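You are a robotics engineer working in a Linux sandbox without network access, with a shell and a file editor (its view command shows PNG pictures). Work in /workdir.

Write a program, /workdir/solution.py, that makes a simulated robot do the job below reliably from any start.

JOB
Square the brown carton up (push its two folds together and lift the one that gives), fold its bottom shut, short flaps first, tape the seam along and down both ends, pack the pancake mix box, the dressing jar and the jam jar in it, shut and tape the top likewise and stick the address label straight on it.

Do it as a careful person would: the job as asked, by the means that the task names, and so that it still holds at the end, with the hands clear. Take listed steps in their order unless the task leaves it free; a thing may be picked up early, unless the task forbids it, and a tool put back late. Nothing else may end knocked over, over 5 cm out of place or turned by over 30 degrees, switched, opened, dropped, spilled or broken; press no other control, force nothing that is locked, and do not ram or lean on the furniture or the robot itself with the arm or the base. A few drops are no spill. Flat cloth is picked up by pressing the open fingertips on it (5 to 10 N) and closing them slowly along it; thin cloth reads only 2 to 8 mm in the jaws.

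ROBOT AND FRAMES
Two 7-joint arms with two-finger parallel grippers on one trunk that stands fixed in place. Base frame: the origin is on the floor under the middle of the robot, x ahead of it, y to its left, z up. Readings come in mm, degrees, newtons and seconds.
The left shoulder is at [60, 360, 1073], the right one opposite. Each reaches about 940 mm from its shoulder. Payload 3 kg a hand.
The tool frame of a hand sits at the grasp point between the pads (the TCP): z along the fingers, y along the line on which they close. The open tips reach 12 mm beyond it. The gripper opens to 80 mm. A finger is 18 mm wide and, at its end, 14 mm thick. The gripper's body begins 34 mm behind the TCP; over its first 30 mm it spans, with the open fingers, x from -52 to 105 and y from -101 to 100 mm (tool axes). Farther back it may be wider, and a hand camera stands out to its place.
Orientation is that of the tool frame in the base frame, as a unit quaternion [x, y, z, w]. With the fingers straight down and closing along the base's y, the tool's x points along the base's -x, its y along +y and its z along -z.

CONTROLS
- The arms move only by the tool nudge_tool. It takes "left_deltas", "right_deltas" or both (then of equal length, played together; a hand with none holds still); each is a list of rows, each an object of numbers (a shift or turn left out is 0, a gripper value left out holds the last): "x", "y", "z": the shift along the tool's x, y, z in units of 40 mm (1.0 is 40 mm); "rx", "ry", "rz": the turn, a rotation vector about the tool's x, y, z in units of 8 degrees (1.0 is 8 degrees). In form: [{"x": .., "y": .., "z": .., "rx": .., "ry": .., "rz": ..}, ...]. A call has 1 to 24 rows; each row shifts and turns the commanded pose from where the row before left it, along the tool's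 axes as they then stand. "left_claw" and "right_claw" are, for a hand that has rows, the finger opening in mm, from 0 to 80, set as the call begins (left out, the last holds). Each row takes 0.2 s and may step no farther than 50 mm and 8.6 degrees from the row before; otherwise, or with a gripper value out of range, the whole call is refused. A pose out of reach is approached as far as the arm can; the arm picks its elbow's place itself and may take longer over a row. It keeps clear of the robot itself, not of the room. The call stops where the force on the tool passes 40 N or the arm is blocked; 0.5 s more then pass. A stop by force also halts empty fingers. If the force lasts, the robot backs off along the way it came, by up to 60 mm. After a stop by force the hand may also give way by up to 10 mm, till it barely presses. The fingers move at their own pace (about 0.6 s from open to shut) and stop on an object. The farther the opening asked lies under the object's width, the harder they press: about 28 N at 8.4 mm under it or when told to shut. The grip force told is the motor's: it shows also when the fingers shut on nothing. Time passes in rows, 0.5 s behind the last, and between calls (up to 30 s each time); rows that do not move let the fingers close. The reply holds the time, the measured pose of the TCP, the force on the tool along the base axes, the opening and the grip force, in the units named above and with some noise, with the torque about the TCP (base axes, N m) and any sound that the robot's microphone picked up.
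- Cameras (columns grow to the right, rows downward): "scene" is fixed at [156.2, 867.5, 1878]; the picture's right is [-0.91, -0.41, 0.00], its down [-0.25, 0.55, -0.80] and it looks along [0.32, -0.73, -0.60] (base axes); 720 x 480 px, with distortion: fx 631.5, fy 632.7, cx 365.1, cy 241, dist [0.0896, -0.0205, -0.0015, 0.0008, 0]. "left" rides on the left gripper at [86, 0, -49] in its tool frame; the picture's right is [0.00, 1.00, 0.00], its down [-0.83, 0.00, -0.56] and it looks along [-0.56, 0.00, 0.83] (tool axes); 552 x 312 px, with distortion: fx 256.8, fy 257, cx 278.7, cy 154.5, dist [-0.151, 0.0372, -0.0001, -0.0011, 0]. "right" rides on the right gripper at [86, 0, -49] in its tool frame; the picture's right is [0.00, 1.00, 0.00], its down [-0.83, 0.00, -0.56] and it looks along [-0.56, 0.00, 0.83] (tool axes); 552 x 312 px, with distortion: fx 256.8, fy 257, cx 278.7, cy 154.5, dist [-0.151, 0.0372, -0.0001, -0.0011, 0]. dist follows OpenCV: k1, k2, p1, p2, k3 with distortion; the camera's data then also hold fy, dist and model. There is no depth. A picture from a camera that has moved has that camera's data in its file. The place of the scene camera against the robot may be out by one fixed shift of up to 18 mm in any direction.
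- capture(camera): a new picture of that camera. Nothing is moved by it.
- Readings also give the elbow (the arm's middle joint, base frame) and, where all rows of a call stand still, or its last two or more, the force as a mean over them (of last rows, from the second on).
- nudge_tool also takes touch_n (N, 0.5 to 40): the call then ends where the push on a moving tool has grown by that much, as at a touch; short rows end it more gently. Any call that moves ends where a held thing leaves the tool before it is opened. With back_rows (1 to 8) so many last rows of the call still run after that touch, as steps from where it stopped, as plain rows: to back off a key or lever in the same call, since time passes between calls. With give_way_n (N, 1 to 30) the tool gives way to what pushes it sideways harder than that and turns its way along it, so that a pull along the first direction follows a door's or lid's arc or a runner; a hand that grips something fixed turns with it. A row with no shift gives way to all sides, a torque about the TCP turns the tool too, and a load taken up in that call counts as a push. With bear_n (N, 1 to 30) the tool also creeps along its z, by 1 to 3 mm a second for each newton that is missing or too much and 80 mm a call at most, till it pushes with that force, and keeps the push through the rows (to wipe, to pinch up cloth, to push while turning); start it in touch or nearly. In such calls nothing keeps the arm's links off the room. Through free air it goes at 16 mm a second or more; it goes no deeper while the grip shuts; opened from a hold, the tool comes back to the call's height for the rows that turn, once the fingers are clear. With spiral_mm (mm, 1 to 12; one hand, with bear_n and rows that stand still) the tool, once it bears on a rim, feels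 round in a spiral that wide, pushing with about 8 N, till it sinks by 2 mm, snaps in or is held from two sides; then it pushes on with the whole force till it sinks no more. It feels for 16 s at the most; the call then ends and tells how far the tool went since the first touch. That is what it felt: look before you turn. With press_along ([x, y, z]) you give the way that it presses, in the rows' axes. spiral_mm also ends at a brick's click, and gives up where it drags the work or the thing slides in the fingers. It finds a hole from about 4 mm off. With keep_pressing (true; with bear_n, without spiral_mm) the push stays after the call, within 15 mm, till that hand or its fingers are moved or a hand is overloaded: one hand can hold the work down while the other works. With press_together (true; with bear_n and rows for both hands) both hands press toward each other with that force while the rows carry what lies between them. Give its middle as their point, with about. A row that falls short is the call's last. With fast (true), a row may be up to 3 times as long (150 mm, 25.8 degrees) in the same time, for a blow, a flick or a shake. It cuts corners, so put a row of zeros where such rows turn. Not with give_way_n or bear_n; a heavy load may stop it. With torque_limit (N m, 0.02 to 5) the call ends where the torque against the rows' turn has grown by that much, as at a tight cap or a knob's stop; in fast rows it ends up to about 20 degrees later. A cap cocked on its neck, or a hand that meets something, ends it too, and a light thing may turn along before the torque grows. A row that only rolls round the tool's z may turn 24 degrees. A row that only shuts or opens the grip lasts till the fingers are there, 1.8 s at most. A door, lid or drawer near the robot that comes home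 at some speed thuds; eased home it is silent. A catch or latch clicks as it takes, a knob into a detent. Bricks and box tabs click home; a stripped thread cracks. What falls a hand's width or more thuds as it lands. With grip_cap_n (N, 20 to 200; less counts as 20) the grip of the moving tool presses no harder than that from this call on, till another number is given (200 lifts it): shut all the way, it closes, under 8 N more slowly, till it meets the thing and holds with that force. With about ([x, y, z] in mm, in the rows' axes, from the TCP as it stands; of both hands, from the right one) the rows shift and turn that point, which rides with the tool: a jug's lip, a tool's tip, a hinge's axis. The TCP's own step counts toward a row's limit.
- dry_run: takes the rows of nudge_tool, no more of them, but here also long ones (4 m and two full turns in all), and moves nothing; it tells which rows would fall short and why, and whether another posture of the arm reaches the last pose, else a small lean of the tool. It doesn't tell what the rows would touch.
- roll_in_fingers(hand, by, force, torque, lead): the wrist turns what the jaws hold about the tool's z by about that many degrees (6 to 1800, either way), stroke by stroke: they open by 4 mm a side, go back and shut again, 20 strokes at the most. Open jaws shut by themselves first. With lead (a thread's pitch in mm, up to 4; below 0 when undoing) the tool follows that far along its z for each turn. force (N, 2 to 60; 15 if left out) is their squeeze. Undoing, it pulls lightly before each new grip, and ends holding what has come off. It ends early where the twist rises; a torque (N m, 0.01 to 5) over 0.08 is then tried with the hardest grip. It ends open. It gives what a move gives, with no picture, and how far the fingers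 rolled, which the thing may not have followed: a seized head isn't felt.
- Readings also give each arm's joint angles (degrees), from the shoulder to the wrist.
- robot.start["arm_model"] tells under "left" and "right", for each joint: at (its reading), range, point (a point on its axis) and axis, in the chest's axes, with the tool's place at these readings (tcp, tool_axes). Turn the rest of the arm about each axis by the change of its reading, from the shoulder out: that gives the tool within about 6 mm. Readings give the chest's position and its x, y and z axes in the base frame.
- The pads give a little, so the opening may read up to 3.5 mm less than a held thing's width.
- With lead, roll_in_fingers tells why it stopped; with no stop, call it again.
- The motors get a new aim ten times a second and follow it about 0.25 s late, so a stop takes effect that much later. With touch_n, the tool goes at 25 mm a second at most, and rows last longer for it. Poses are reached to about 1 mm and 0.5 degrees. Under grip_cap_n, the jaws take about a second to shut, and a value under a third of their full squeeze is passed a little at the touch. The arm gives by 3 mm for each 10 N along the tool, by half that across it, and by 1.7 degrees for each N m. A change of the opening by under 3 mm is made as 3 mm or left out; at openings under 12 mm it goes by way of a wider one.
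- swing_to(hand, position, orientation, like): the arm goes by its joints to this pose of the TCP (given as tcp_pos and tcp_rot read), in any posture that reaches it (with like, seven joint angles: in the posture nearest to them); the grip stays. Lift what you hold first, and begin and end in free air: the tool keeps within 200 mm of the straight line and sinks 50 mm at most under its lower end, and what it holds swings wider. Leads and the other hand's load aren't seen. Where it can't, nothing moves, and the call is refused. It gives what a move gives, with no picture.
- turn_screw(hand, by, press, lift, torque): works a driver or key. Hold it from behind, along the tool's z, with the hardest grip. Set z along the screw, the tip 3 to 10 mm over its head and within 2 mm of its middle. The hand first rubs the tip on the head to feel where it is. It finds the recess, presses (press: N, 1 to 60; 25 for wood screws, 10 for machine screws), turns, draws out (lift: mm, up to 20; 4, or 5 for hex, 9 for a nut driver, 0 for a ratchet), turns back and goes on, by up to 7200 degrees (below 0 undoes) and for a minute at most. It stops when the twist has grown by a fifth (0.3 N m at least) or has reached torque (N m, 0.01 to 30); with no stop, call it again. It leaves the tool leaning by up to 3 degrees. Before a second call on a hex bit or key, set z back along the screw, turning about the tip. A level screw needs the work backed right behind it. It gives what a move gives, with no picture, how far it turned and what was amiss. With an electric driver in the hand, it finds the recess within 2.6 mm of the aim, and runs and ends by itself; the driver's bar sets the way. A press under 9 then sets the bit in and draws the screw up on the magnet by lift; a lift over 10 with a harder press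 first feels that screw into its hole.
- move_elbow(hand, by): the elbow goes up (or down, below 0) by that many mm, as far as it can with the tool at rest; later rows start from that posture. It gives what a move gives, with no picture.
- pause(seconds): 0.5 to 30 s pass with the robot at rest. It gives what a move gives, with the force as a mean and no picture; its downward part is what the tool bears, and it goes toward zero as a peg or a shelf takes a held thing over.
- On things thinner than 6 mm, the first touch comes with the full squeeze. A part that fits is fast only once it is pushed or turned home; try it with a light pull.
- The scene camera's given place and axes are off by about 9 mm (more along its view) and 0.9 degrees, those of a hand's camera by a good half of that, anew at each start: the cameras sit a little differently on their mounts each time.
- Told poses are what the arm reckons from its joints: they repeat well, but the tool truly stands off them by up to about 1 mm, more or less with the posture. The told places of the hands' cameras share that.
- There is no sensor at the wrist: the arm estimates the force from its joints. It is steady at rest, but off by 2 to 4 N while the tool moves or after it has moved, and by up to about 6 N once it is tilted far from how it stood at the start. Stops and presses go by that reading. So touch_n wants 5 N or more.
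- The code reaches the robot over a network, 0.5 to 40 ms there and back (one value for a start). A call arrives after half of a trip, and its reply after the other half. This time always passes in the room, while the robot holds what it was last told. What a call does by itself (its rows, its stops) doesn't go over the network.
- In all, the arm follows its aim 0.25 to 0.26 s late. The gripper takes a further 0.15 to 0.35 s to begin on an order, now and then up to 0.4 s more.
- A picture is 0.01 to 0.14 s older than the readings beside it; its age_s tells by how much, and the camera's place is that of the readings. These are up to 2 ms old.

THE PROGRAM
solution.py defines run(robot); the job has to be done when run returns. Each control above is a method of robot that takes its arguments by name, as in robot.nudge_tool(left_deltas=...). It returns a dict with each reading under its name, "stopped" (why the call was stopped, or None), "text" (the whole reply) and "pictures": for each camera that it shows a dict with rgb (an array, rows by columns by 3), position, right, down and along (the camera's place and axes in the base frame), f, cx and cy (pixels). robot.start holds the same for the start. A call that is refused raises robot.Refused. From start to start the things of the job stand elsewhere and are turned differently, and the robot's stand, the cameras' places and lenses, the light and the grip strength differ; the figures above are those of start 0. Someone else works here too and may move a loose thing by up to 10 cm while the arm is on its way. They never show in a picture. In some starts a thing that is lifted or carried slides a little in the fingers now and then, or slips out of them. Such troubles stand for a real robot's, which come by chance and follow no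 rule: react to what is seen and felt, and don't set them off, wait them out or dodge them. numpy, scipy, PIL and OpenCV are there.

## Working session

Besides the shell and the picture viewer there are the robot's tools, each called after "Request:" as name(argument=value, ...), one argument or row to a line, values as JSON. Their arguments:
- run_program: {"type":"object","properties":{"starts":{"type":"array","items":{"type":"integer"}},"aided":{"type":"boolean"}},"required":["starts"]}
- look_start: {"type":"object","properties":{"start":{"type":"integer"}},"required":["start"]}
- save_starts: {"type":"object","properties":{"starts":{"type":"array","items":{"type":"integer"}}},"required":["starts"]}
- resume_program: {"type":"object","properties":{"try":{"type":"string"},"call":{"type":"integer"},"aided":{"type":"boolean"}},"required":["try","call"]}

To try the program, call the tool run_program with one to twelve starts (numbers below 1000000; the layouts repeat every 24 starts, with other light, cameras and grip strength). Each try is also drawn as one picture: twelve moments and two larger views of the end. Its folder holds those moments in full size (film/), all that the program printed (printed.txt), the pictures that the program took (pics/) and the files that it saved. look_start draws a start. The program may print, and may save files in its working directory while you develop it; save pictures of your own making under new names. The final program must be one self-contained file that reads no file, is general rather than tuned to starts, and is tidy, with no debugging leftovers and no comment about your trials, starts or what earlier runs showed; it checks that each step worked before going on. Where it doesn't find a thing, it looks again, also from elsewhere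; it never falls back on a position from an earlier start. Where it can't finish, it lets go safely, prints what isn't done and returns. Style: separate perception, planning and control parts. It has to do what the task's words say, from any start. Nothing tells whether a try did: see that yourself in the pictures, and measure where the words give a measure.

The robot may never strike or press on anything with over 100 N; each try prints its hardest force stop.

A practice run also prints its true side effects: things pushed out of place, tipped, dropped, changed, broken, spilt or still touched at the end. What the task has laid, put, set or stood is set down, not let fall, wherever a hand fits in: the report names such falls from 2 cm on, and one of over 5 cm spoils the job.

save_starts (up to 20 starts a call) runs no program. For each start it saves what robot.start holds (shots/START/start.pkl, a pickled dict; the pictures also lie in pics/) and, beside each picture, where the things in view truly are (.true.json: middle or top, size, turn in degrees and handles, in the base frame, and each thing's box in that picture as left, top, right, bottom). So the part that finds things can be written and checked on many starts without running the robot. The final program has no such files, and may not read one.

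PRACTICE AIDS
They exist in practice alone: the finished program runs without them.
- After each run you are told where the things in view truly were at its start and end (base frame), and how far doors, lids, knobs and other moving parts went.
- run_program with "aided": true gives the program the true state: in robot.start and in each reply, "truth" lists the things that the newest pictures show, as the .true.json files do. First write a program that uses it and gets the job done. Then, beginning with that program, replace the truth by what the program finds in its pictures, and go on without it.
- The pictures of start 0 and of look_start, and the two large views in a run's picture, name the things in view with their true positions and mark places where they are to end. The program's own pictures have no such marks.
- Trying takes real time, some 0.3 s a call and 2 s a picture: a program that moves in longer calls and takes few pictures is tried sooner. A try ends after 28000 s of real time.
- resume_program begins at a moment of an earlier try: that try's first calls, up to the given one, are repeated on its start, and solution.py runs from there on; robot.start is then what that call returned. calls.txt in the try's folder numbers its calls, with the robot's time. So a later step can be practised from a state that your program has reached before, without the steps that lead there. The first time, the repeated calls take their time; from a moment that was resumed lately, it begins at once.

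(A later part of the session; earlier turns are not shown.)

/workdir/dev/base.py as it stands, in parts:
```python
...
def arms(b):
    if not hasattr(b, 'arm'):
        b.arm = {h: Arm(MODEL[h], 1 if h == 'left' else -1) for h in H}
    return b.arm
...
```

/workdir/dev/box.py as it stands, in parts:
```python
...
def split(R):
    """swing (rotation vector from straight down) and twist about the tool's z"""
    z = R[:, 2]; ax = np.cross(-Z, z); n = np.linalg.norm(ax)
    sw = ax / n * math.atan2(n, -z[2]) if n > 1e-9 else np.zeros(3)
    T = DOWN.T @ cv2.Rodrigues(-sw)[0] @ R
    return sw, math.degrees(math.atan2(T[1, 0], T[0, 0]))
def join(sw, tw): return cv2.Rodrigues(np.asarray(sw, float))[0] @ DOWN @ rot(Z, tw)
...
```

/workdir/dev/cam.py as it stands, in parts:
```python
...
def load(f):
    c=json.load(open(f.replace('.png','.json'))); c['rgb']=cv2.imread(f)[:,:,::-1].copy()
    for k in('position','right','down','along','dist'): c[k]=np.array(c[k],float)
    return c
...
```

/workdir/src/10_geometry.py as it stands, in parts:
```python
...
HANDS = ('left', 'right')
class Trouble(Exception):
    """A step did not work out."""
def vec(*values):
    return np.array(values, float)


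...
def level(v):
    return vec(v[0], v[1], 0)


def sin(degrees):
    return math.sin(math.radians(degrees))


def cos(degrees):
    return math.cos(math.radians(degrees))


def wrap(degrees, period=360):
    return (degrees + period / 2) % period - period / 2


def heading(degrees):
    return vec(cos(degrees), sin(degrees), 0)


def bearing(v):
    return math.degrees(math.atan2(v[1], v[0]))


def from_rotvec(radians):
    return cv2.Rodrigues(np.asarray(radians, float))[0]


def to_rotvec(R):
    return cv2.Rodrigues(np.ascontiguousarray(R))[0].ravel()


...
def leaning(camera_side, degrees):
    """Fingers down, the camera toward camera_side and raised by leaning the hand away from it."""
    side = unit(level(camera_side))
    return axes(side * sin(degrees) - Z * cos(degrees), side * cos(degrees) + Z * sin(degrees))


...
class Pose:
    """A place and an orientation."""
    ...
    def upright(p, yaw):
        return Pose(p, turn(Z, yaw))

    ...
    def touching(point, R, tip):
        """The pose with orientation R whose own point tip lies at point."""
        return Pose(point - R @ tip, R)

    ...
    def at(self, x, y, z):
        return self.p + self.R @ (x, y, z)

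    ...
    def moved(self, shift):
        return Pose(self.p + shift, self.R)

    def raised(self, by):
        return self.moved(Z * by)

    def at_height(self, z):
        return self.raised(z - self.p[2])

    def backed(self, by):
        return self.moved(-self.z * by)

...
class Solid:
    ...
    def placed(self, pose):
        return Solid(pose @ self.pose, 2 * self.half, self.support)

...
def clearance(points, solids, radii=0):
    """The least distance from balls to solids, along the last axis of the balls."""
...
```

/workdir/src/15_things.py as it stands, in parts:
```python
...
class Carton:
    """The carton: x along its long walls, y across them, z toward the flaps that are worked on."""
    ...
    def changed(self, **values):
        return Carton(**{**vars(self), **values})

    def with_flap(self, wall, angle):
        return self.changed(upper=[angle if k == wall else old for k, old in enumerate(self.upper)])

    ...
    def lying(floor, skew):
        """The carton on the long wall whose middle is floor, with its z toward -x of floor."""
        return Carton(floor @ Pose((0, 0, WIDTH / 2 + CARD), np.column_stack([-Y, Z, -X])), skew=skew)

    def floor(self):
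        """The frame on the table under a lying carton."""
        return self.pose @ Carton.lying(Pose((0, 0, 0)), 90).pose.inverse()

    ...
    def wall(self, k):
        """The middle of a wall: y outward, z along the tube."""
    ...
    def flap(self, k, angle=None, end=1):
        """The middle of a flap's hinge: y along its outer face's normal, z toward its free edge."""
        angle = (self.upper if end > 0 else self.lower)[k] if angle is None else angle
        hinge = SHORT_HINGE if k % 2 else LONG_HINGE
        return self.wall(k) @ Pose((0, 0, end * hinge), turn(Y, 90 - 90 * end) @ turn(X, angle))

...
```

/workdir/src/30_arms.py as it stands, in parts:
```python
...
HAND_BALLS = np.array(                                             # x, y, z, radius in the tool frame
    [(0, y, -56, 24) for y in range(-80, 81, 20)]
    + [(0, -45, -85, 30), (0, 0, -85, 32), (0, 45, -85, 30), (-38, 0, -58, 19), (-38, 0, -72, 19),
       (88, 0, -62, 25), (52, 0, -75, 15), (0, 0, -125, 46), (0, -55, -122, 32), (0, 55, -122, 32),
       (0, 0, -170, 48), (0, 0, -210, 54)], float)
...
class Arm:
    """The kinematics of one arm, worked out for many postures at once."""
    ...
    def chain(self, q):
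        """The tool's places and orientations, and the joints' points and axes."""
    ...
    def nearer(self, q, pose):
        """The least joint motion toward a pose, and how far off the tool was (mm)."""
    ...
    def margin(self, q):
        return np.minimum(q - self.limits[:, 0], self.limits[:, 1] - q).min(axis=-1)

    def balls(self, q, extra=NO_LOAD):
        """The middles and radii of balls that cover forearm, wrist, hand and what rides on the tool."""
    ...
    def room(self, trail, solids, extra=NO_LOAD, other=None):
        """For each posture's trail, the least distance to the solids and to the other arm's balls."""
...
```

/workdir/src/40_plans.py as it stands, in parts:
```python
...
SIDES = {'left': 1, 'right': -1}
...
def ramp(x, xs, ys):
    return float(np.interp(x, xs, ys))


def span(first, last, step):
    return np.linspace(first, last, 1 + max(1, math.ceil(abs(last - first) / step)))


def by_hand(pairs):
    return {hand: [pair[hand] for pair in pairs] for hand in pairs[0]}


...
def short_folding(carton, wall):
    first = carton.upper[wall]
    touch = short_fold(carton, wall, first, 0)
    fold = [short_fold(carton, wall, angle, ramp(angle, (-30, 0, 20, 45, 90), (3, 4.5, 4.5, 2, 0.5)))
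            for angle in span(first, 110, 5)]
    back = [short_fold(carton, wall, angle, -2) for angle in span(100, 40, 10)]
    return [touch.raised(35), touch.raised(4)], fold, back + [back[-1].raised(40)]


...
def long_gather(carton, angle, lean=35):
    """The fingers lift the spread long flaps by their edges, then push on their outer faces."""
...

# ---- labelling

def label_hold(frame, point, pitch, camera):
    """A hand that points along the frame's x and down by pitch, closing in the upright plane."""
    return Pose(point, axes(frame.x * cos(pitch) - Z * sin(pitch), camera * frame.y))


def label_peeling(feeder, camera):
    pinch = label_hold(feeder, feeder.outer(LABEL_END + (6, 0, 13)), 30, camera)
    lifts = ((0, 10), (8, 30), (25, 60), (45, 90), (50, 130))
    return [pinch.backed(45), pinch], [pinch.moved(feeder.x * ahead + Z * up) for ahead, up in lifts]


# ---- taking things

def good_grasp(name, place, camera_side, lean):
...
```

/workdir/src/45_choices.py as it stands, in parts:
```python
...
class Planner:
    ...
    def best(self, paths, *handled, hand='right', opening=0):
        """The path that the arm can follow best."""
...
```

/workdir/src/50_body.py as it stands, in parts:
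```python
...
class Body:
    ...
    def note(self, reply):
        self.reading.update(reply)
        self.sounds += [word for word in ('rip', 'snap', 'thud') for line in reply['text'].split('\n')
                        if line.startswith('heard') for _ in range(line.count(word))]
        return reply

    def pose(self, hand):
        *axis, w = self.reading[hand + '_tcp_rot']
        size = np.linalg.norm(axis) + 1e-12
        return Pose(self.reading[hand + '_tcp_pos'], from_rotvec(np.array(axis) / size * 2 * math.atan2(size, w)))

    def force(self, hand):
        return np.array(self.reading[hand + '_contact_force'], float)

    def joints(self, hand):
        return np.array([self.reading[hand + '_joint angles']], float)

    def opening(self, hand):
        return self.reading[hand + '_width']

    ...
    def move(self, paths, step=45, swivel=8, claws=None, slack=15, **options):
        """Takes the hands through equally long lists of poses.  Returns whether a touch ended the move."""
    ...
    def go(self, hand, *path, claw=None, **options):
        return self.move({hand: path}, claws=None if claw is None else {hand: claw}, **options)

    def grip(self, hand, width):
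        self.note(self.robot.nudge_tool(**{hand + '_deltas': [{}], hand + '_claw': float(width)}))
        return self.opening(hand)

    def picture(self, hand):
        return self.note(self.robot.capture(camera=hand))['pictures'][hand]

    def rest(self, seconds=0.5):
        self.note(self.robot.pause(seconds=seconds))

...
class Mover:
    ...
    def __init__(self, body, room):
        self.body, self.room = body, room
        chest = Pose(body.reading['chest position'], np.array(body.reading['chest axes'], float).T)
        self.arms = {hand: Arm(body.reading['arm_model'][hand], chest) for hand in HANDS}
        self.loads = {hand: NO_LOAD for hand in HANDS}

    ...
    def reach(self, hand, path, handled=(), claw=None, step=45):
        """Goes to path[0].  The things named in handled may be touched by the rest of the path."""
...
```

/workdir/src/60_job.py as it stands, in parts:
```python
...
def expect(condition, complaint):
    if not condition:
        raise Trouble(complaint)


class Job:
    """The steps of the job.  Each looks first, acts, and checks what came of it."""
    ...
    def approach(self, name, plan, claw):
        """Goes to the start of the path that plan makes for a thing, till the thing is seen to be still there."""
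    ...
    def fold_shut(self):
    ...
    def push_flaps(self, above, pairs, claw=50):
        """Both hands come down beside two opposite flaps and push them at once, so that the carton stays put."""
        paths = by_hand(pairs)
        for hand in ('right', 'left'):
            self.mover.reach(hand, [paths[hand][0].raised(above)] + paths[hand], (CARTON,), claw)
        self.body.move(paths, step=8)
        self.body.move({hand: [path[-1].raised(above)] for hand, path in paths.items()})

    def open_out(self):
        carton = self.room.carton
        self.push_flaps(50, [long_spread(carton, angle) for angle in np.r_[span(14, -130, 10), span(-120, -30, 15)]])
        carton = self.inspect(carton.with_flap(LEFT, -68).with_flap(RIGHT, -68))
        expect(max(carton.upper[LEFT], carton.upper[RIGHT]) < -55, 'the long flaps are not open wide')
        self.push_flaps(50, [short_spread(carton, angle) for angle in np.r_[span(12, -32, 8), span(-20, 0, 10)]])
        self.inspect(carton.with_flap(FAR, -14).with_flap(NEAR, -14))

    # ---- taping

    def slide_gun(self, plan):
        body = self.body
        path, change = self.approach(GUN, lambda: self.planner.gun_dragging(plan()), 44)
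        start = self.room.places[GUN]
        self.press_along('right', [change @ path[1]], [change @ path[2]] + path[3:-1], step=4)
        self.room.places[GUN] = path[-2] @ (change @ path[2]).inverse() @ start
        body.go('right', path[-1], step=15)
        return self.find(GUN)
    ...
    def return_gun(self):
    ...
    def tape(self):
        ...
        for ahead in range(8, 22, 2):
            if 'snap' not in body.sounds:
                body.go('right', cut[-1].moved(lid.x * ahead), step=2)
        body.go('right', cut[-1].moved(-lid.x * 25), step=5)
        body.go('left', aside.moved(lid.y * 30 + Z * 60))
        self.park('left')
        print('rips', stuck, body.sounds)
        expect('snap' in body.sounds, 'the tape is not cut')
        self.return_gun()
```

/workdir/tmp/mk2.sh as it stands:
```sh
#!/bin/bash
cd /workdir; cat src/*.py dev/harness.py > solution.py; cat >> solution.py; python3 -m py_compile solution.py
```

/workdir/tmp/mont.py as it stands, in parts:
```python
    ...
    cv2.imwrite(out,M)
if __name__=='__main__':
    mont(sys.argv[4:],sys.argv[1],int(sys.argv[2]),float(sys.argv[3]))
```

```bash
cd /workdir; cat > dev/harness.py <<'E'

import time, json, pickle, traceback
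np.set_printoptions(precision=1, suppress=True, linewidth=200)
TRUE_NAMES = {GUN: 'red tape gun'}
class Oracle:
    def __init__(s, job, save=True):
        s.job, s.room, s.T, s.seen, s.n, s.save = job, job.room, {}, set(), 0, save
        b = job.body; note = b.note
        def noted(rep):
            if rep.get('pictures'):
                for t in rep.get('truth', []): s.T[t['name']] = t; s.seen.add(t['name'])
            elif not getattr(s, 'hold', 0): s.seen = set()
            for l in rep['text'].split('\n'):
                if l.startswith('heard'): print('   ', l)
            return note(rep)
        b.note = noted; noted(b.robot.start)
    def scene(s): s.job.body.picture('scene')
    def keep(s, kind, name, views, prior):
        if not s.save: return
        s.n += 1
        vs = [{**{k: v for k, v in view.items() if k != 'rgb'}, 'png': cv2.imencode('.png', view['rgb'])[1]} for view in views]
        pack = lambda P: (P.p, P.R)
        st = lambda places, c: dict(places={k: pack(v) for k, v in places.items()}, carton=c and dict(pose=pack(c.pose), upper=c.upper, lower=c.lower, skew=c.skew))
        pickle.dump(dict(kind=kind, name=name, views=vs, prior=st(*prior), after=st(s.room.places, s.room.carton), truth={n: s.T[n] for n in s.seen}, tool=pack(s.job.body.pose('right')), opening=s.job.body.opening('right'), clock=s.job.body.reading['clock']), open('look%03d.pkl' % s.n, 'wb'))
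    def place(s, name):
        t = s.T[TRUE_NAMES.get(name, name)]; old = s.room.places.get(name)
        yaw = t['yaw'] + (90 if name in (FEEDER, LEAFLET) else 0)
        if name in (DRESSING, JAM): yaw = 0
        if name == PANCAKE and old: yaw = old.yaw + wrap(yaw - old.yaw, 180)
        return Pose.upright((*t['centre'][:2], 740), yaw)
    def locate(s, name, view):
        prior = dict(s.room.places), s.room.carton
        if TRUE_NAMES.get(name, name) not in s.seen: s.scene()
        ok = TRUE_NAMES.get(name, name) in s.seen
        if ok: s.room.places[name] = s.place(name); print('  see', name, s.room.places[name].p[:2], round(s.room.places[name].yaw), s.T[TRUE_NAMES.get(name, name)]['tilt'] or '')
        else: print('  miss', name)
        s.keep('locate', name, [view], prior); return ok
    def survey(s, views):
        prior = dict(s.room.places), s.room.carton
        s.scene(); s.room.places[TABLE] = Pose((793.5, -323.5, 740)); s.room.places[LEAFLET] = Pose((971, -120, 740))
        for name in (*GOODS, GUN, FEEDER, LEAFLET):
            if TRUE_NAMES.get(name, name) in s.T: s.room.places[name] = s.place(name)
            else: print('  survey misses', name)
        t = s.T.get('brown carton') or s.T['brown carton inside']; yaw = t['yaw'] + 90
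        p = vec(*t['centre'][:2], 740) if 'centre' in t else vec(*t['top'][:2], 740) + heading(yaw) * 45
        s.room.carton = Carton.lying(Pose.upright(p, yaw), 2)
        print('  survey', *['%s %s %.0f' % (n[:4], P.p[:2], P.yaw) for n, P in s.room.places.items()], 'floor', p[:2], yaw)
        s.keep('survey', None, views, prior); return True
    def inspect(s, view):
        prior = dict(s.room.places), s.room.carton
        c = s.room.carton
        flaps = lambda: [s.T[n] for n in s.seen if n.endswith('flap')]
        if len(flaps()) < 6 or 'brown carton' not in s.seen: s.scene()
        walls = [s.T[n] for n in s.seen if n.endswith('wall')]
        if abs(c.pose.z[2]) < 0.5:
            t = s.T['brown carton']
            if 'brown carton' in s.seen: floor = Pose.upright((*t['centre'][:2], 740), t['yaw'] + 90)
            else:
                t = s.T['brown carton inside']; floor = Pose.upright(vec(*t['top'][:2], 740) + heading(t['yaw'] + 90) * 45, t['yaw'] + 90)
            w = walls[0]; c = Carton.lying(floor, 180 - w['now'] if 'back' in w['name'] else w['now'])
        else:
            F = flaps(); yaw = np.mean([wrap(bearing(t['axis']) - c.pose.yaw, 90) for t in F if 'back' in t['name'] or 'front' in t['name']] or [0])
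            c = c.changed(pose=Pose.upright(c.pose.p, c.pose.yaw + yaw)); keys = [(k, e) for k in range(4) for e in (1, -1)]
            for _ in range(3):
                H = np.array([c.flap(k, end=e).p for k, e in keys]); idx = [np.linalg.norm(H - t['pivot'], axis=1).argmin() for t in F]
                d = np.mean([t['pivot'] - H[i] for t, i in zip(F, idx)], axis=0); c = c.changed(pose=c.pose.moved(level(d)))
            for t, i in zip(F, idx):
                if keys[i][1] > 0: c = c.with_flap(keys[i][0], t['now'])
            if abs(d[2]) > 3: print('  height off', d[2])
            if walls: w = walls[0]; print('  skew', w['name'][13:], w['now']) if abs(w['now'] - 90) > 1.5 else 0
        s.room.carton = c
        print('  t%.0f carton' % s.job.body.reading['clock'], c.pose.p, 'yaw %.1f' % (c.pose.yaw if abs(c.pose.z[2]) > .5 else c.floor().yaw), np.array(c.upper), c.skew)
        s.keep('inspect', None, [view], prior); return True
def dev_job(robot, resume=False, save=True):
    job = Job(robot, 1); job.eyes = Oracle(job, save); b = job.body
    if resume:
        b.rest(); b.aim = {h: b.pose(h) for h in HANDS}
    return job
def st(job, tag=''):
    b = job.body; print(tag, 't%.0f' % b.reading['clock'], *[f"{h[0].upper()} {b.pose(h).p} F{b.force(h)} w{b.opening(h)}" for h in HANDS])
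def flaps(job, tag, cam='scene', only='top'):
    e = job.eyes; job.body.picture(cam); st(job, tag); t = e.T['brown carton']
    print('     ', t['centre'], t['yaw'], t['tilt'], ' '.join(''.join(w[0] for w in n.split()[2:]) + '=%.0f' % t['now'] for n, t in sorted(e.T.items()) if 'now' in t and n in e.seen and only in n))
E
tmp/mk2.sh <<'E'
def run(robot):
    job = dev_job(robot, True); b = job.body; P = job.room.places
    P.update({TABLE: Pose((793.5, -323.5, 740)), LEAFLET: Pose((971, -120, 740)), FEEDER: Pose((713, -615, 740)), GUN: Pose.upright((920, -597, 740), 97), DRESSING: Pose((779, -50, 740)), JAM: Pose((723, 80, 740))})
    job.room.carton = Carton(Pose.upright((670.3, -250.4, 740 + ON_BOTTOM), -10), (-68, -28, -68, -28), SHUT)
    job.packed = [PANCAKE]
    job.pack(); carton = job.inspect()
    paths = by_hand([long_gather(carton, a) for a in range(-80, 50, 20)])
    for h in ('right', 'left'):
        out = carton.wall(LONG_WALLS[h]).y
        job.mover.reach(h, [paths[h][0].moved(out * 25 + Z * 90)] + paths[h], (CARTON,), 50)
        b.go(h, paths[h][0].moved(out * 20), step=15); b.go(h, paths[h][0], step=5)
    prev = -80
    for top in (-40, 0, 20, 40, 60):
        b.move(by_hand([long_gather(carton, a) for a in span(prev, top, 10)]), step=6); flaps(job, 'at %d' % top)
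        if top < 0: prev = top; continue
        prev = top - 70; b.move(by_hand([long_gather(carton, a) for a in span(top, prev, 10)]), step=10); flaps(job, 'rest')
E
```

```text
(no output)
```

Request:
resume_program(
  try="048_start11",
  call=441,
  aided=true,
)

```text
start 11: the program ran to its end; ended at 707 s after 75 calls; force stops 0; side effects: pancake mix was dropped, not set down; pancake mix box was let fall 5 cm into its place; picture: runs/052_start11/film.png
truly, at the start (base frame, mm): brown carton middle [707.0, -255.0, 742.0], turned -90.0 degrees; pancake mix box middle [578.0, 11.0, 761.0], turned 94.0 degrees; brown carton inside top [662.0, -255.0, 818.0], turned -90.0 degrees; dressing jar middle [779.0, -50.0, 772.0], turned 37.0 degrees; jam jar middle [723.0, 80.0, 772.0], turned -146.0 degrees; address label middle [687.0, -615.0, 815.0], turned -90.0 degrees; brown carton back bottom flap middle [618.0, -405.0, 751.0], turned to 0.0 degrees (shut 90.0, open 0.0); brown carton right bottom flap middle [622.0, -435.0, 744.0], turned to -0.0 degrees (shut 90.0, open 0.0); brown carton front bottom flap middle [618.0, -255.0, 742.0], turned to 0.0 degrees (shut 90.0, open 0.0); brown carton left bottom flap middle [622.0, -225.0, 748.0], turned to 0.0 degrees (shut 90.0, open 0.0); brown carton back wall middle [707.0, -405.0, 751.0], turned to 178.0 degrees (shut 90.0, open 0.0); brown carton right wall middle [707.0, -435.0, 744.0], turned to 2.0 degrees (shut 90.0, open 0.0); brown carton left wall middle [707.0, -225.0, 748.0], turned to 2.0 degrees (shut 90.0, open 0.0)
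truly, at the end (base frame, mm): brown carton middle [657.0, -326.0, 792.0], turned 170.0 degrees; pancake mix box middle [665.0, -248.0, 766.0], turned 79.0 degrees; dressing jar middle [731.0, -260.0, 780.0], turned 94.0 degrees; jam jar middle [609.0, -236.0, 780.0], turned -73.0 degrees; address label middle [687.0, -615.0, 815.0], turned -90.0 degrees; brown carton back top flap middle [682.0, -180.0, 881.0], turned to 7.8 degrees (shut 90.0, open 0.0); brown carton front top flap middle [658.0, -321.0, 881.0], turned to 7.8 degrees (shut 90.0, open 0.0); brown carton back wall middle [683.0, -175.0, 792.0], turned to 90.2 degrees (shut 90.0, open 0.0); brown carton left top flap middle [792.0, -272.0, 873.0], turned to -27.1 degrees (shut 90.0, open 0.0); brown carton right top flap middle [547.0, -229.0, 873.0], turned to -27.9 degrees (shut 90.0, open 0.0); brown carton front bottom flap middle [663.0, -288.0, 742.0], turned to 90.0 degrees (shut 90.0, open 0.0); brown carton left wall middle [775.0, -269.0, 792.0], turned to 89.8 degrees (shut 90.0, open 0.0); brown carton right wall middle [565.0, -232.0, 792.0], turned to 89.8 degrees (shut 90.0, open 0.0); brown carton left bottom flap middle [738.0, -262.0, 745.0], turned to 89.7 degrees (shut 90.0, open 0.0); brown carton right bottom flap middle [602.0, -238.0, 745.0], turned to 89.7 degrees (shut 90.0, open 0.0); leaflet middle [971.0, -120.0, 885.0], turned -90.0 degrees
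truly, parts that move: brown carton back bottom flap turns from 90 (shut) to 0 (open) degrees: 0 at the start, 0 to 90 on the way, 90 at the end; brown carton right bottom flap turns from 90 (shut) to 0 (open) degrees: -0 at the start, -0 to 89.7 on the way, 89.7 at the end; brown carton front bottom flap turns from 90 (shut) to 0 (open) degrees: 0 at the start, 0 to 90 on the way, 90 at the end; brown carton left bottom flap turns from 90 (shut) to 0 (open) degrees: 0 at the start, 0 to 89.7 on the way, 89.7 at the end; brown carton back wall turns from 90 (shut) to 0 (open) degrees: 178 at the start, 90.2 to 178 on the way, 90.2 at the end; brown carton right wall turns from 90 (shut) to 0 (open) degrees: 2 at the start, 2 to 89.8 on the way, 89.8 at the end; brown carton left wall turns from 90 (shut) to 0 (open) degrees: 2 at the start, 2 to 89.8 on the way, 89.8 at the end; brown carton front top flap turns from 90 (shut) to 0 (open) degrees: -67.7 at the start, -81.7 to 60.6 on the way, 7.8 at the end
  t589 carton [ 670.  -250.2  792.2] yaw -9.8 [-67.7 -27.1 -68.3 -28. ] 90
  see dressing jar [779. -50.] 0 
  see dressing jar [779. -50.] 0 
  t620 carton [ 670.  -250.5  792.2] yaw -9.8 [-67.9 -27.1 -68.5 -28. ] 90
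  see jam jar [723.  80.] 0 
  see jam jar [723.  80.] 0 
  t654 carton [ 670.  -250.5  792.2] yaw -9.8 [-67.9 -27.1 -68.5 -28. ] 90
at -40 t676 L [ 694.1 -119.9  893.3] F[ 1.   2.6 -4.5] w50.2 R [ 648.1 -383.   892. ] F[-2.1 -0.6  0. ] w49.9
      [657.0, -326.0, 792.0] 170.0 90 btf=-40 ftf=-41 ltf=-27 rtf=-28
at 0 t679 L [ 687.2 -159.2  910.1] F[ 1.7  4.4 -2.3] w50.2 R [ 654.9 -343.2  908.4] F[-2.1 -1.3  0.8] w50.1
      [657.0, -326.0, 792.0] 170.0 90 btf=0 ftf=-1 ltf=-27 rtf=-28
rest t682 L [697.5 -98.5 860.4] F[ 0.1  0.4 -1.4] w50.2 R [ 644.2 -403.6  859.3] F[ 1.1 -0.1  1.7] w49.9
      [657.0, -326.0, 792.0] 170.0 90 btf=-25 ftf=-26 ltf=-27 rtf=-28
at 20 t687 L [ 683.5 -179.5  907. ] F[ 0.6  4.5 -1.1] w50.2 R [ 658.3 -322.2  905.6] F[ 0.7 -1.6  1.4] w50.1
      [657.0, -326.0, 792.0] 170.0 90 btf=20 ftf=20 ltf=-27 rtf=-28
rest t691 L [ 695.6 -110.4  883.2] F[ 1.9  1.  -1.5] w50.2 R [ 646.7 -391.8  882.3] F[0.2 0.8 2.5] w49.9
      [657.0, -326.0, 792.0] 170.0 90 btf=-5 ftf=-5 ltf=-27 rtf=-28
at 40 t695 L [ 680.7 -198.6  897.4] F[ 1.1  2.7 -0.3] w50.2 R [ 661.8 -304.5  895.6] F[-2.  -2.5  2.8] w49.9
      [657.0, -326.0, 792.0] 170.0 90 btf=40 ftf=40 ltf=-27 rtf=-28
rest t699 L [ 691.9 -129.3  900.8] F[ 1.6  0.  -2.3] w50.2 R [ 649.5 -373.2  899.7] F[0.6 1.1 1.2] w49.9
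      [657.0, -326.0, 792.0] 170.0 90 btf=8 ftf=8 ltf=-27 rtf=-28
at 60 t703 L [ 678.1 -211.8  882.2] F[1.2 5.7 2.3] w50.4 R [ 664.  -290.9  880.6] F[-0.3 -3.2  5.7] w50.1
      [657.0, -326.0, 792.0] 170.0 90 btf=60 ftf=61 ltf=-27 rtf=-28
rest t707 L [ 689.  -148.5  908.4] F[ 0.8 -0.6 -1.8] w50.2 R [ 653.2 -354.1  907.5] F[-0.6  0.8  0.6] w49.9
      [657.0, -326.0, 792.0] 170.0 90 btf=8 ftf=8 ltf=-27 rtf=-28
```

```bash
cd /workdir
python3 - <<'E'
def sub(f,a,b,n=1):
    s=open(f).read(); assert a in s,(f,a); open(f,'w').write(s.replace(a,b,n))
sub('src/60_job.py','''    # ---- taping
''','''    def gather(self):
        carton = self.inspect()
        first = min(carton.upper[LEFT], carton.upper[RIGHT]) - 12
        pairs = [long_gather(carton, angle) for angle in np.r_[span(first, 30, 10), span(20, -15, 10)]]
        beside = {hand: pose.moved(carton.pose.y * SIDES[hand] * 22) for hand, pose in pairs[0].items()}
        self.push_flaps(70, [beside] + pairs)
        carton = self.inspect(carton.with_flap(LEFT, 2).with_flap(RIGHT, 2))
        expect(min(carton.upper[LEFT], carton.upper[RIGHT]) > -15, 'the long flaps have not come up')

    # ---- taping
''')
E
tail -2 runs/052_start11/calls.txt
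tmp/mk2.sh <<'E'
def run(robot):
    job = dev_job(robot, True); b = job.body; P = job.room.places
    P.update({TABLE: Pose((793.5, -323.5, 740)), LEAFLET: Pose((971, -120, 740)), FEEDER: Pose((713, -615, 740)), GUN: Pose.upright((920, -597, 740), 97)})
    job.room.carton = Carton(Pose.upright((670.3, -250.4, 740 + ON_BOTTOM), -10), (8, -28, 8, -28), SHUT)
    job.packed = list(GOODS)
    b.move({h: [b.aim[h].raised(70)] for h in HANDS})
    job.inspect()
    job.fold_shut()
    job.tape()
    job.inspect()
E
```

```text
515 706.9 s nudge_tool
516 707.0 s capture
```

Request:
resume_program(
  try="052_start11",
  call=516,
  aided=true,
)

```text
start 11: the program crashed; ended at 735 s after 15 calls; force stops 1, the hardest at 44 N; side effects: food carton left top is still touched; pancake mix was dropped, not set down; pancake mix box was let fall 5 cm into its place; picture: runs/053_start11/film.png
truly, at the start (base frame, mm): brown carton middle [707.0, -255.0, 742.0], turned -90.0 degrees; pancake mix box middle [578.0, 11.0, 761.0], turned 94.0 degrees; brown carton inside top [662.0, -255.0, 818.0], turned -90.0 degrees; dressing jar middle [779.0, -50.0, 772.0], turned 37.0 degrees; jam jar middle [723.0, 80.0, 772.0], turned -146.0 degrees; address label middle [687.0, -615.0, 815.0], turned -90.0 degrees; brown carton back bottom flap middle [618.0, -405.0, 751.0], turned to 0.0 degrees (shut 90.0, open 0.0); brown carton right bottom flap middle [622.0, -435.0, 744.0], turned to -0.0 degrees (shut 90.0, open 0.0); brown carton front bottom flap middle [618.0, -255.0, 742.0], turned to 0.0 degrees (shut 90.0, open 0.0); brown carton left bottom flap middle [622.0, -225.0, 748.0], turned to 0.0 degrees (shut 90.0, open 0.0); brown carton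 back wall middle [707.0, -405.0, 751.0], turned to 178.0 degrees (shut 90.0, open 0.0); brown carton right wall middle [707.0, -435.0, 744.0], turned to 2.0 degrees (shut 90.0, open 0.0); brown carton left wall middle [707.0, -225.0, 748.0], turned to 2.0 degrees (shut 90.0, open 0.0)
truly, at the end (base frame, mm): brown carton middle [611.0, -321.0, 792.0], turned 170.0 degrees; pancake mix box middle [620.0, -243.0, 766.0], turned 79.0 degrees; brown carton inside top [624.0, -245.0, 748.0], turned 170.0 degrees; dressing jar middle [685.0, -254.0, 780.0], turned 95.0 degrees; jam jar middle [564.0, -230.0, 780.0], turned -73.0 degrees; address label middle [687.0, -615.0, 815.0], turned -90.0 degrees; brown carton left top flap middle [730.0, -263.0, 877.0], turned to -0.2 degrees (shut 90.0, open 0.0); brown carton back top flap middle [636.0, -174.0, 881.0], turned to 7.8 degrees (shut 90.0, open 0.0); brown carton left wall middle [730.0, -263.0, 792.0], turned to 89.8 degrees (shut 90.0, open 0.0); brown carton front top flap middle [612.0, -316.0, 881.0], turned to 7.8 degrees (shut 90.0, open 0.0); brown carton back wall middle [637.0, -169.0, 792.0], turned to 90.2 degrees (shut 90.0, open 0.0); brown carton left bottom flap middle [692.0, -257.0, 745.0], turned to 89.7 degrees (shut 90.0, open 0.0); brown carton back bottom flap middle [631.0, -207.0, 742.0], turned to 90.0 degrees (shut 90.0, open 0.0); brown carton front bottom flap middle [618.0, -283.0, 742.0], turned to 90.0 degrees (shut 90.0, open 0.0); brown carton right top flap middle [501.0, -224.0, 873.0], turned to -27.9 degrees (shut 90.0, open 0.0); brown carton right bottom flap middle [557.0, -233.0, 745.0], turned to 89.7 degrees (shut 90.0, open 0.0)
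truly, parts that move: brown carton back bottom flap turns from 90 (shut) to 0 (open) degrees: 0 at the start, 0 to 90 on the way, 90 at the end; brown carton right bottom flap turns from 90 (shut) to 0 (open) degrees: -0 at the start, -0 to 89.7 on the way, 89.7 at the end; brown carton front bottom flap turns from 90 (shut) to 0 (open) degrees: 0 at the start, 0 to 90 on the way, 90 at the end; brown carton left bottom flap turns from 90 (shut) to 0 (open) degrees: 0 at the start, 0 to 89.7 on the way, 89.7 at the end; brown carton back wall turns from 90 (shut) to 0 (open) degrees: 178 at the start, 90.2 to 178 on the way, 90.2 at the end; brown carton right wall turns from 90 (shut) to 0 (open) degrees: 2 at the start, 2 to 89.8 on the way, 89.8 at the end; brown carton left wall turns from 90 (shut) to 0 (open) degrees: 2 at the start, 2 to 89.8 on the way, 89.8 at the end; brown carton front top flap turns from 90 (shut) to 0 (open) degrees: -67.7 at the start, -81.7 to 60.7 on the way, 7.8 at the end
  t718 carton [ 670.  -250.5  792.2] yaw -9.8 [  7.8 -27.1   7.9 -27.9] 90
Traceback (most recent call last):
  File "solution.py", line 1518, in run
    job.fold_shut()
    ~~~~~~~~~~~~~^^
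  File "solution.py", line 1275, in fold_shut
    self.press_along('right', above, fold)
    ~~~~~~~~~~~~~~~~^^^^^^^^^^^^^^^^^^^^^^
  File "solution.py", line 1268, in press_along
    self.body.go(hand, *path[1:], step=step)
    ~~~~~~~~~~~~^^^^^^^^^^^^^^^^^^^^^^^^^^^^
  File "solution.py", line 1029, in go
    return self.move({hand: path}, claws=None if claw is None else {hand: claw}, **options)
           ~~~~~~~~~^^^^^^^^^^^^^^^^^^^^^^^^^^^^^^^^^^^^^^^^^^^^^^^^^^^^^^^^^^^^^^^^^^^^^^^
  File "solution.py", line 1025, in move
    raise Trouble(reply['stopped'] or 'the %s hand fell short' % short[0])
<run_path>.Trouble: stopped in row 9 (right hand): the force on the tool passed its limit at 44 N (the readings are from after the stop); the commanded pose is now the measured one
```

```bash
cd /workdir
python3 - <<'E'
def sub(f,a,b,n=1):
    s=open(f).read(); assert a in s,(f,a); open(f,'w').write(s.replace(a,b,n))
sub('src/40_plans.py','ramp(angle, (-30, 0, 20, 45, 90), (3, 4.5, 4.5, 2, 0.5))','ramp(angle, (0, 20, 45, 90), (6, 4.5, 2, 0.5))')
sub('src/60_job.py','span(12, -32, 8)','span(12, -27, 8)')
sub('src/40_plans.py','''# ---- taking things
''','''def label_laying(lid, camera):
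    """The hanging label's far end is set on a long flap, and the hand comes down in an arc round it."""
    end = lid.at(LABEL_LENGTH / 2, LABEL_ASIDE, 0)
    arc = [label_hold(lid, end + 106 * (Z * sin(angle) - lid.x * cos(angle)), 45, camera) for angle in span(55, 12.5, 5)]
    return [arc[0].raised(50)] + arc


def label_dab(lid, along, depth):
    return Pose.touching(lid.at(along, LABEL_ASIDE, -depth), leaning(-lid.x, 0), 12 * Z)


# ---- taking things
''')
sub('src/40_plans.py','''# ---- labelling
''','''# ---- labelling

LABEL_ASIDE = -36        # from the seam

''')
sub('src/60_job.py','''        self.return_gun()

''','''        self.return_gun()

    # ---- labelling

    def label_path(self):
        def paths():
            for camera in (-1, 1):
                reach, peel = label_peeling(self.room.places[FEEDER], camera)
                lay = label_laying(self.room.carton.lid(), camera)
                yield reach + peel + [peel[-1].at_height(lay[0].p[2])] + lay
        return self.planner.best(paths(), FEEDER, CARTON)

    def label(self):
        body = self.body
        lid = self.inspect().lid()
        path, change = self.approach(FEEDER, self.label_path, 50)
        body.go('right', change @ path[1], step=5); lab(self, 'at')
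        body.grip('right', 0); lab(self, 'grip')
        body.go('right', *(change @ pose for pose in path[2:7]), step=5); lab(self, 'peeled')
        body.go('right', *path[7:9], step=15, swivel=4); lab(self, 'over')
        for k in range(9, len(path), 3):
            body.go('right', *path[k:k + 3], step=4); lab(self, 'lay')
        body.go('right', path[-1].raised(4), claw=12); body.rest(1); lab(self, 'open')
        for back in (10, 20, 40):
            body.go('right', path[-1].raised(4).backed(back), step=3); lab(self, 'back')
        body.go('right', path[-1].raised(100).backed(40)); lab(self, 'off')

''')
E
cat >> dev/harness.py <<'E'
def lab(job, tag):
    b = job.body; b.picture('scene'); b.picture('right'); t = job.eyes.T['address label']
    print(tag, b.pose('right').p, b.force('right'), b.opening('right'), t['centre'], t['yaw'], t['tilt'], t['size'], t['foot_top_z'])
E
tmp/mk2.sh <<'E'
def run(robot):
    job = dev_job(robot, True); b = job.body; P = job.room.places
    P.update({TABLE: Pose((793.5, -323.5, 740)), LEAFLET: Pose((971, -120, 740)), FEEDER: Pose((713, -615, 740)), GUN: Pose.upright((920, -597, 740), 97), DRESSING: Pose((779, -50, 740)), JAM: Pose((723, 80, 740)), PANCAKE: Pose.upright((578, 11, 740), 94)})
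    job.room.carton = c = Carton(Pose.upright((670.3, -250.4, 740 + ON_BOTTOM), -10), lower=SHUT)
    b.move({h: [b.aim[h].moved(c.pose.y * SIDES[h] * 40 + Z * 190)] for h in HANDS})
    job.inspect()
    for step in (job.open_out, job.pack, job.gather, job.fold_shut, job.tape, job.label):
        print('==', step.__name__, b.reading['clock']); step()
E
```

```text
(no output)
```

Request:
resume_program(
  try="046_start11",
  call=393,
  aided=true,
)

```text
start 11: the program crashed; ended at 563 s after 49 calls; force stops 0; side effects: none; picture: runs/054_start11/film.png
truly, at the start (base frame, mm): brown carton middle [707.0, -255.0, 742.0], turned -90.0 degrees; pancake mix box middle [578.0, 11.0, 761.0], turned 94.0 degrees; brown carton inside top [662.0, -255.0, 818.0], turned -90.0 degrees; dressing jar middle [779.0, -50.0, 772.0], turned 37.0 degrees; jam jar middle [723.0, 80.0, 772.0], turned -146.0 degrees; address label middle [687.0, -615.0, 815.0], turned -90.0 degrees; brown carton back bottom flap middle [618.0, -405.0, 751.0], turned to 0.0 degrees (shut 90.0, open 0.0); brown carton right bottom flap middle [622.0, -435.0, 744.0], turned to -0.0 degrees (shut 90.0, open 0.0); brown carton front bottom flap middle [618.0, -255.0, 742.0], turned to 0.0 degrees (shut 90.0, open 0.0); brown carton left bottom flap middle [622.0, -225.0, 748.0], turned to 0.0 degrees (shut 90.0, open 0.0); brown carton back wall middle [707.0, -405.0, 751.0], turned to 178.0 degrees (shut 90.0, open 0.0); brown carton right wall middle [707.0, -435.0, 744.0], turned to 2.0 degrees (shut 90.0, open 0.0); brown carton left wall middle [707.0, -225.0, 748.0], turned to 2.0 degrees (shut 90.0, open 0.0)
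truly, at the end (base frame, mm): brown carton middle [657.0, -325.0, 792.0], turned 170.0 degrees; pancake mix box middle [578.0, 11.0, 761.0], turned 94.0 degrees; brown carton inside top [670.0, -250.0, 748.0], turned 170.0 degrees; dressing jar middle [779.0, -50.0, 772.0], turned 37.0 degrees; jam jar middle [723.0, 80.0, 772.0], turned -146.0 degrees; address label middle [687.0, -615.0, 815.0], turned -90.0 degrees; brown carton left top flap middle [775.0, -268.0, 877.0], turned to 0.0 degrees (shut 90.0, open 0.0); brown carton left wall middle [775.0, -268.0, 792.0], turned to 89.8 degrees (shut 90.0, open 0.0); brown carton back top flap middle [689.0, -140.0, 860.0], turned to -63.5 degrees (shut 90.0, open 0.0); brown carton front top flap middle [651.0, -359.0, 860.0], turned to -63.5 degrees (shut 90.0, open 0.0); brown carton back wall middle [683.0, -174.0, 792.0], turned to 90.2 degrees (shut 90.0, open 0.0); brown carton right top flap middle [565.0, -231.0, 877.0], turned to 1.3 degrees (shut 90.0, open 0.0); brown carton left bottom flap middle [737.0, -261.0, 745.0], turned to 89.7 degrees (shut 90.0, open 0.0); brown carton front bottom flap middle [663.0, -288.0, 742.0], turned to 90.0 degrees (shut 90.0, open 0.0); brown carton back bottom flap middle [676.0, -211.0, 742.0], turned to 90.0 degrees (shut 90.0, open 0.0); brown carton right wall middle [565.0, -231.0, 792.0], turned to 89.8 degrees (shut 90.0, open 0.0)
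truly, parts that move: brown carton back bottom flap turns from 90 (shut) to 0 (open) degrees: 0 at the start, 0 to 90 on the way, 90 at the end; brown carton right bottom flap turns from 90 (shut) to 0 (open) degrees: -0 at the start, -0 to 89.7 on the way, 89.7 at the end; brown carton front bottom flap turns from 90 (shut) to 0 (open) degrees: 0 at the start, 0 to 90.1 on the way, 90 at the end; brown carton left bottom flap turns from 90 (shut) to 0 (open) degrees: 0 at the start, 0 to 89.7 on the way, 89.7 at the end; brown carton back wall turns from 90 (shut) to 0 (open) degrees: 178 at the start, 90.2 to 178 on the way, 90.2 at the end; brown carton right wall turns from 90 (shut) to 0 (open) degrees: 2 at the start, 2 to 89.8 on the way, 89.8 at the end; brown carton left wall turns from 90 (shut) to 0 (open) degrees: 2 at the start, 2 to 89.8 on the way, 89.8 at the end; brown carton front top flap turns from 90 (shut) to 0 (open) degrees: 0.6 at the start, -85 to 0.6 on the way, -63.5 at the end
  t520 carton [ 669.5 -249.   792.2] yaw -9.7 [0.6 0.  1.2 1.3] 90
== open_out 519.5
  t553 carton [ 670.  -249.5  792.2] yaw -9.8 [-63.5   0.  -63.5   1.3] 90
Traceback (most recent call last):
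  File "solution.py", line 1560, in run
    print('==', step.__name__, b.reading['clock']); step()
                                                    ~~~~^^
  File "solution.py", line 1350, in open_out
    self.push_flaps(50, [short_spread(carton, angle) for angle in np.r_[span(12, -27, 8), span(-20, 0, 10)]])
    ~~~~~~~~~~~~~~~^^^^^^^^^^^^^^^^^^^^^^^^^^^^^^^^^^^^^^^^^^^^^^^^^^^^^^^^^^^^^^^^^^^^^^^^^^^^^^^^^^^^^^^^^^
  File "solution.py", line 1341, in push_flaps
    self.mover.reach(hand, [paths[hand][0].raised(above)] + paths[hand], (CARTON,), claw)
    ~~~~~~~~~~~~~~~~^^^^^^^^^^^^^^^^^^^^^^^^^^^^^^^^^^^^^^^^^^^^^^^^^^^^^^^^^^^^^^^^^^^^^
  File "solution.py", line 1107, in reach
    raise Trouble('the %s hand finds no way there' % hand)
<run_path>.Trouble: the left hand finds no way there
```

```bash
cd /workdir; cat > dev/fake.py <<'E'
"""kinematic stand-in: python3 dev/fake.py layout [steps]"""
import sys, glob, pickle, json, time, traceback
exec(compile(''.join(open(f).read() for f in sorted(glob.glob('/workdir/src/*.py'))), 'all', 'exec'))
open('/workdir/tmp/all.py', 'w').write(''.join(open(f).read() for f in sorted(glob.glob('/workdir/src/*.py'))))
np.set_printoptions(precision=0, suppress=True, linewidth=200)
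class Fake:
    class Refused(Exception): pass
    def __init__(s, layout):
        s.start = d = pickle.load(open(f'/workdir/shots/{layout}/start.pkl', 'rb'))
        chest = Pose(d['chest position'], np.array(d['chest axes'], float).T)
        s.arms = {h: Arm(d['arm_model'][h], chest) for h in HANDS}
        s.q = {h: np.array([d[h + '_joint angles']], float) for h in HANDS}; s.w = {h: 80. for h in HANDS}
        s.cmd = {h: s.pose(h) for h in HANDS}; s.t = 0; s.calls = 0; s.reset(); s.start.update(s.reply())
    def reset(s): s.margin = {h: (99, 0) for h in HANDS}; s.gap = 999; s.room = {h: (999, '') for h in HANDS}; s.swings = 0
    def pose(s, h): p, R, *_ = s.arms[h].chain(s.q[h]); return Pose(p[0], R[0])
    def reply(s):
        r = dict(stopped=None, text='heard: snap', clock=s.t); s.calls += 1
        for h in HANDS:
            P = s.pose(h); v = to_rotvec(P.R); a = np.linalg.norm(v) + 1e-12
            r.update({h + '_tcp_pos': P.p, h + '_tcp_rot': [*(v / a * math.sin(a / 2)), math.cos(a / 2)], h + '_contact_force': [0, 0, 0], h + '_width': s.w[h], h + '_joint angles': s.q[h][0]})
        return r
    def watch(s):
        B = {h: s.arms[h].balls(s.q[h], s.job.mover.loads[h]) for h in HANDS}
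        (a, ra), (b, rb) = B['left'], B['right']
        s.gap = min(s.gap, (np.linalg.norm(a[0][:, None] - b[0][None], axis=2) - ra[:, None] - rb[None]).min())
        for h in HANDS:
            m = np.minimum(s.q[h] - s.arms[h].limits[:, 0], s.arms[h].limits[:, 1] - s.q[h])[0]; s.margin[h] = min(s.margin[h], (round(m.min()), int(m.argmin()) + 1))
            n = 6 + len(HAND_BALLS)
            for name, P in s.job.room.places.items():
                s.room[h] = min(s.room[h], (round(float(clearance(B[h][0][0][:n], [x.placed(P) for x in SHAPES[name]], B[h][1][:n]))), name[:5]))
    def nudge_tool(s, **k):
        hs = [h for h in HANDS if h + '_deltas' in k]
        for h in hs: s.w[h] = k.get(h + '_claw', s.w[h])
        for i in range(len(k[hs[0] + '_deltas'])):
            for h in hs:
                r = k[h + '_deltas'][i]; g = lambda n: r.get(n, 0)
                s.cmd[h] = s.cmd[h] @ Pose(vec(g('x'), g('y'), g('z')) * 40, from_rotvec(np.radians(vec(g('rx'), g('ry'), g('rz')) * 8)))
                for _ in range(3): s.q[h] = np.clip(s.arms[h].nearer(s.q[h], s.cmd[h])[0], s.arms[h].limits[:, 0] - [0, 0, 0, 6, 0, 0, 0], s.arms[h].limits[:, 1])
            s.t += 0.2
            if i % 2 == 0 or i == len(k[hs[0] + '_deltas']) - 1: s.watch()
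        s.t += 0.6; return s.reply()
    def swing_to(s, hand, position, orientation, like):
        *ax, w = orientation; n = np.linalg.norm(ax) + 1e-12
        s.cmd[hand] = Pose(position, from_rotvec(np.array(ax) / n * 2 * math.atan2(n, w))); s.q[hand] = np.array([like]); s.t += 4; s.swings += 1; return s.reply()
    def dry_run(s, **k): return dict(text='')
    def pause(s, seconds): s.t += seconds; return s.reply()
    def capture(s, camera): return dict(s.reply(), pictures={camera: None})
def truth(layout):
    T = {}
    for f in glob.glob(f'/workdir/shots/{layout}/pics/*true.json') + glob.glob(f'/workdir/runs/005_start{layout}/truth.json') + glob.glob(f'/workdir/dev/truth{layout}.json'):
        for t in json.load(open(f)): T[t['name']] = t
    return T
class FakeEyes:
    def __init__(s, room, layout): s.room, s.layout = room, layout
    def survey(s, views):
        T = truth(s.layout); P = s.room.places
        P.update({TABLE: Pose((793.5, -323.5, 740)), LEAFLET: Pose((971, -120, 740)), GUN: Pose.upright((917, -606, 740), 90)})
        L = T['address label']; P[FEEDER] = Pose.upright(vec(*L['centre'][:2], 740) + heading(L['yaw'] + 90) * 26, L['yaw'] + 90)
        for n, k in [(GUN, 'red tape gun'), (LEAFLET, LEAFLET)] + [(g, g) for g in GOODS]:
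            if k in T: P[n] = Pose.upright((*T[k]['centre'][:2], 740), 0 if 'jar' in n else T[k]['yaw'] + 90 * (n == LEAFLET))
        t = T['brown carton inside']; s.room.carton = Carton.lying(Pose.upright(vec(*t['top'][:2], 740) + heading(t['yaw'] + 90) * 45, t['yaw'] + 90), 2)
        return True
    def locate(s, name, view): return True
    def inspect(s, view): return True
def expect(condition, complaint):
    if not condition and any(w in complaint for w in ('reach',)): raise Trouble(complaint)
def lab(*a): pass
def make(layout):
    robot = Fake(layout); job = robot.job = Job(robot, 1); job.eyes = FakeEyes(job.room, layout); return robot, job
STEPS = 'survey make_room square_up stand_up fold_shut tape turn_over open_out pack gather fold_shut tape label'.split()
if __name__ == '__main__':
    quiet = '-q' in sys.argv
    for layout in [int(a) for a in sys.argv[1:] if a != '-q']:
        robot, job = make(layout)
        for name in STEPS:
            robot.reset(); t = time.time()
            try: getattr(job, name)()
            except Trouble as e:
                print(layout, name, 'TROUBLE', e, [(f.name, f.lineno) for f in traceback.extract_tb(e.__traceback__)[1:]]); break
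            bad = min(m[0] for m in robot.margin.values()) < 10 or robot.gap < 10 or min(r[0] for r in robot.room.values()) < 0
            if bad or not quiet: print(layout, '%-9s t%4.0f n%3d cpu%3.0f swings %d gap %3.0f' % (name, robot.t, robot.calls, time.time() - t, robot.swings, robot.gap), *robot.margin.values(), *robot.room.values())
E
python3 dev/fake.py 11
```

```text
Traceback (most recent call last):
  File "/workdir/dev/fake.py", line 77, in <module>
    try: getattr(job, name)()
         ~~~~~~~~~~~~~~~~~~^^
  File "all", line 1186, in survey
  File "/workdir/dev/fake.py", line 56, in survey
    T = truth(s.layout); P = s.room.places
  File "/workdir/dev/fake.py", line 51, in truth
    for t in json.load(open(f)): T[t['name']] = t
                                   ~^^^^^^^^
TypeError: string indices must be integers, not 'str'
```

```bash
cd /workdir; sed -i "s/        for t in json.load(open(f)): T\[t\['name'\]\] = t/        d = json.load(open(f))\n        for t in d if isinstance(d, list) else d['things']: T[t['name']] = t/; s/'all', 'exec'/'\/workdir\/tmp\/all.py', 'exec'/" dev/fake.py; export OMP_NUM_THREADS=1 OPENBLAS_NUM_THREADS=1; python3 dev/fake.py 11
```

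```text
11 survey    t   9 n  8 cpu  0 swings 0 gap 205 (27, 4) (20, 4) (999, '') (999, '')
11 make_room t  60 n 47 cpu  1 swings 0 gap  87 (27, 4) (28, 4) (386, 'panca') (18, 'jam j')
11 square_up t 116 n 68 cpu  2 swings 0 gap  89 (8, 7) (45, 7) (-1, 'table') (19, 'label')
11 stand_up  t 148 n 82 cpu  1 swings 1 gap  65 (6, 4) (33, 4) (84, 'table') (324, 'table')
11 fold_shut t 262 n127 cpu  1 swings 0 gap   0 (23, 7) (35, 7) (160, 'table') (152, 'leafl')
11 tape TROUBLE the right hand finds no way there [('tape', 1419), ('reach', 1107)]
```

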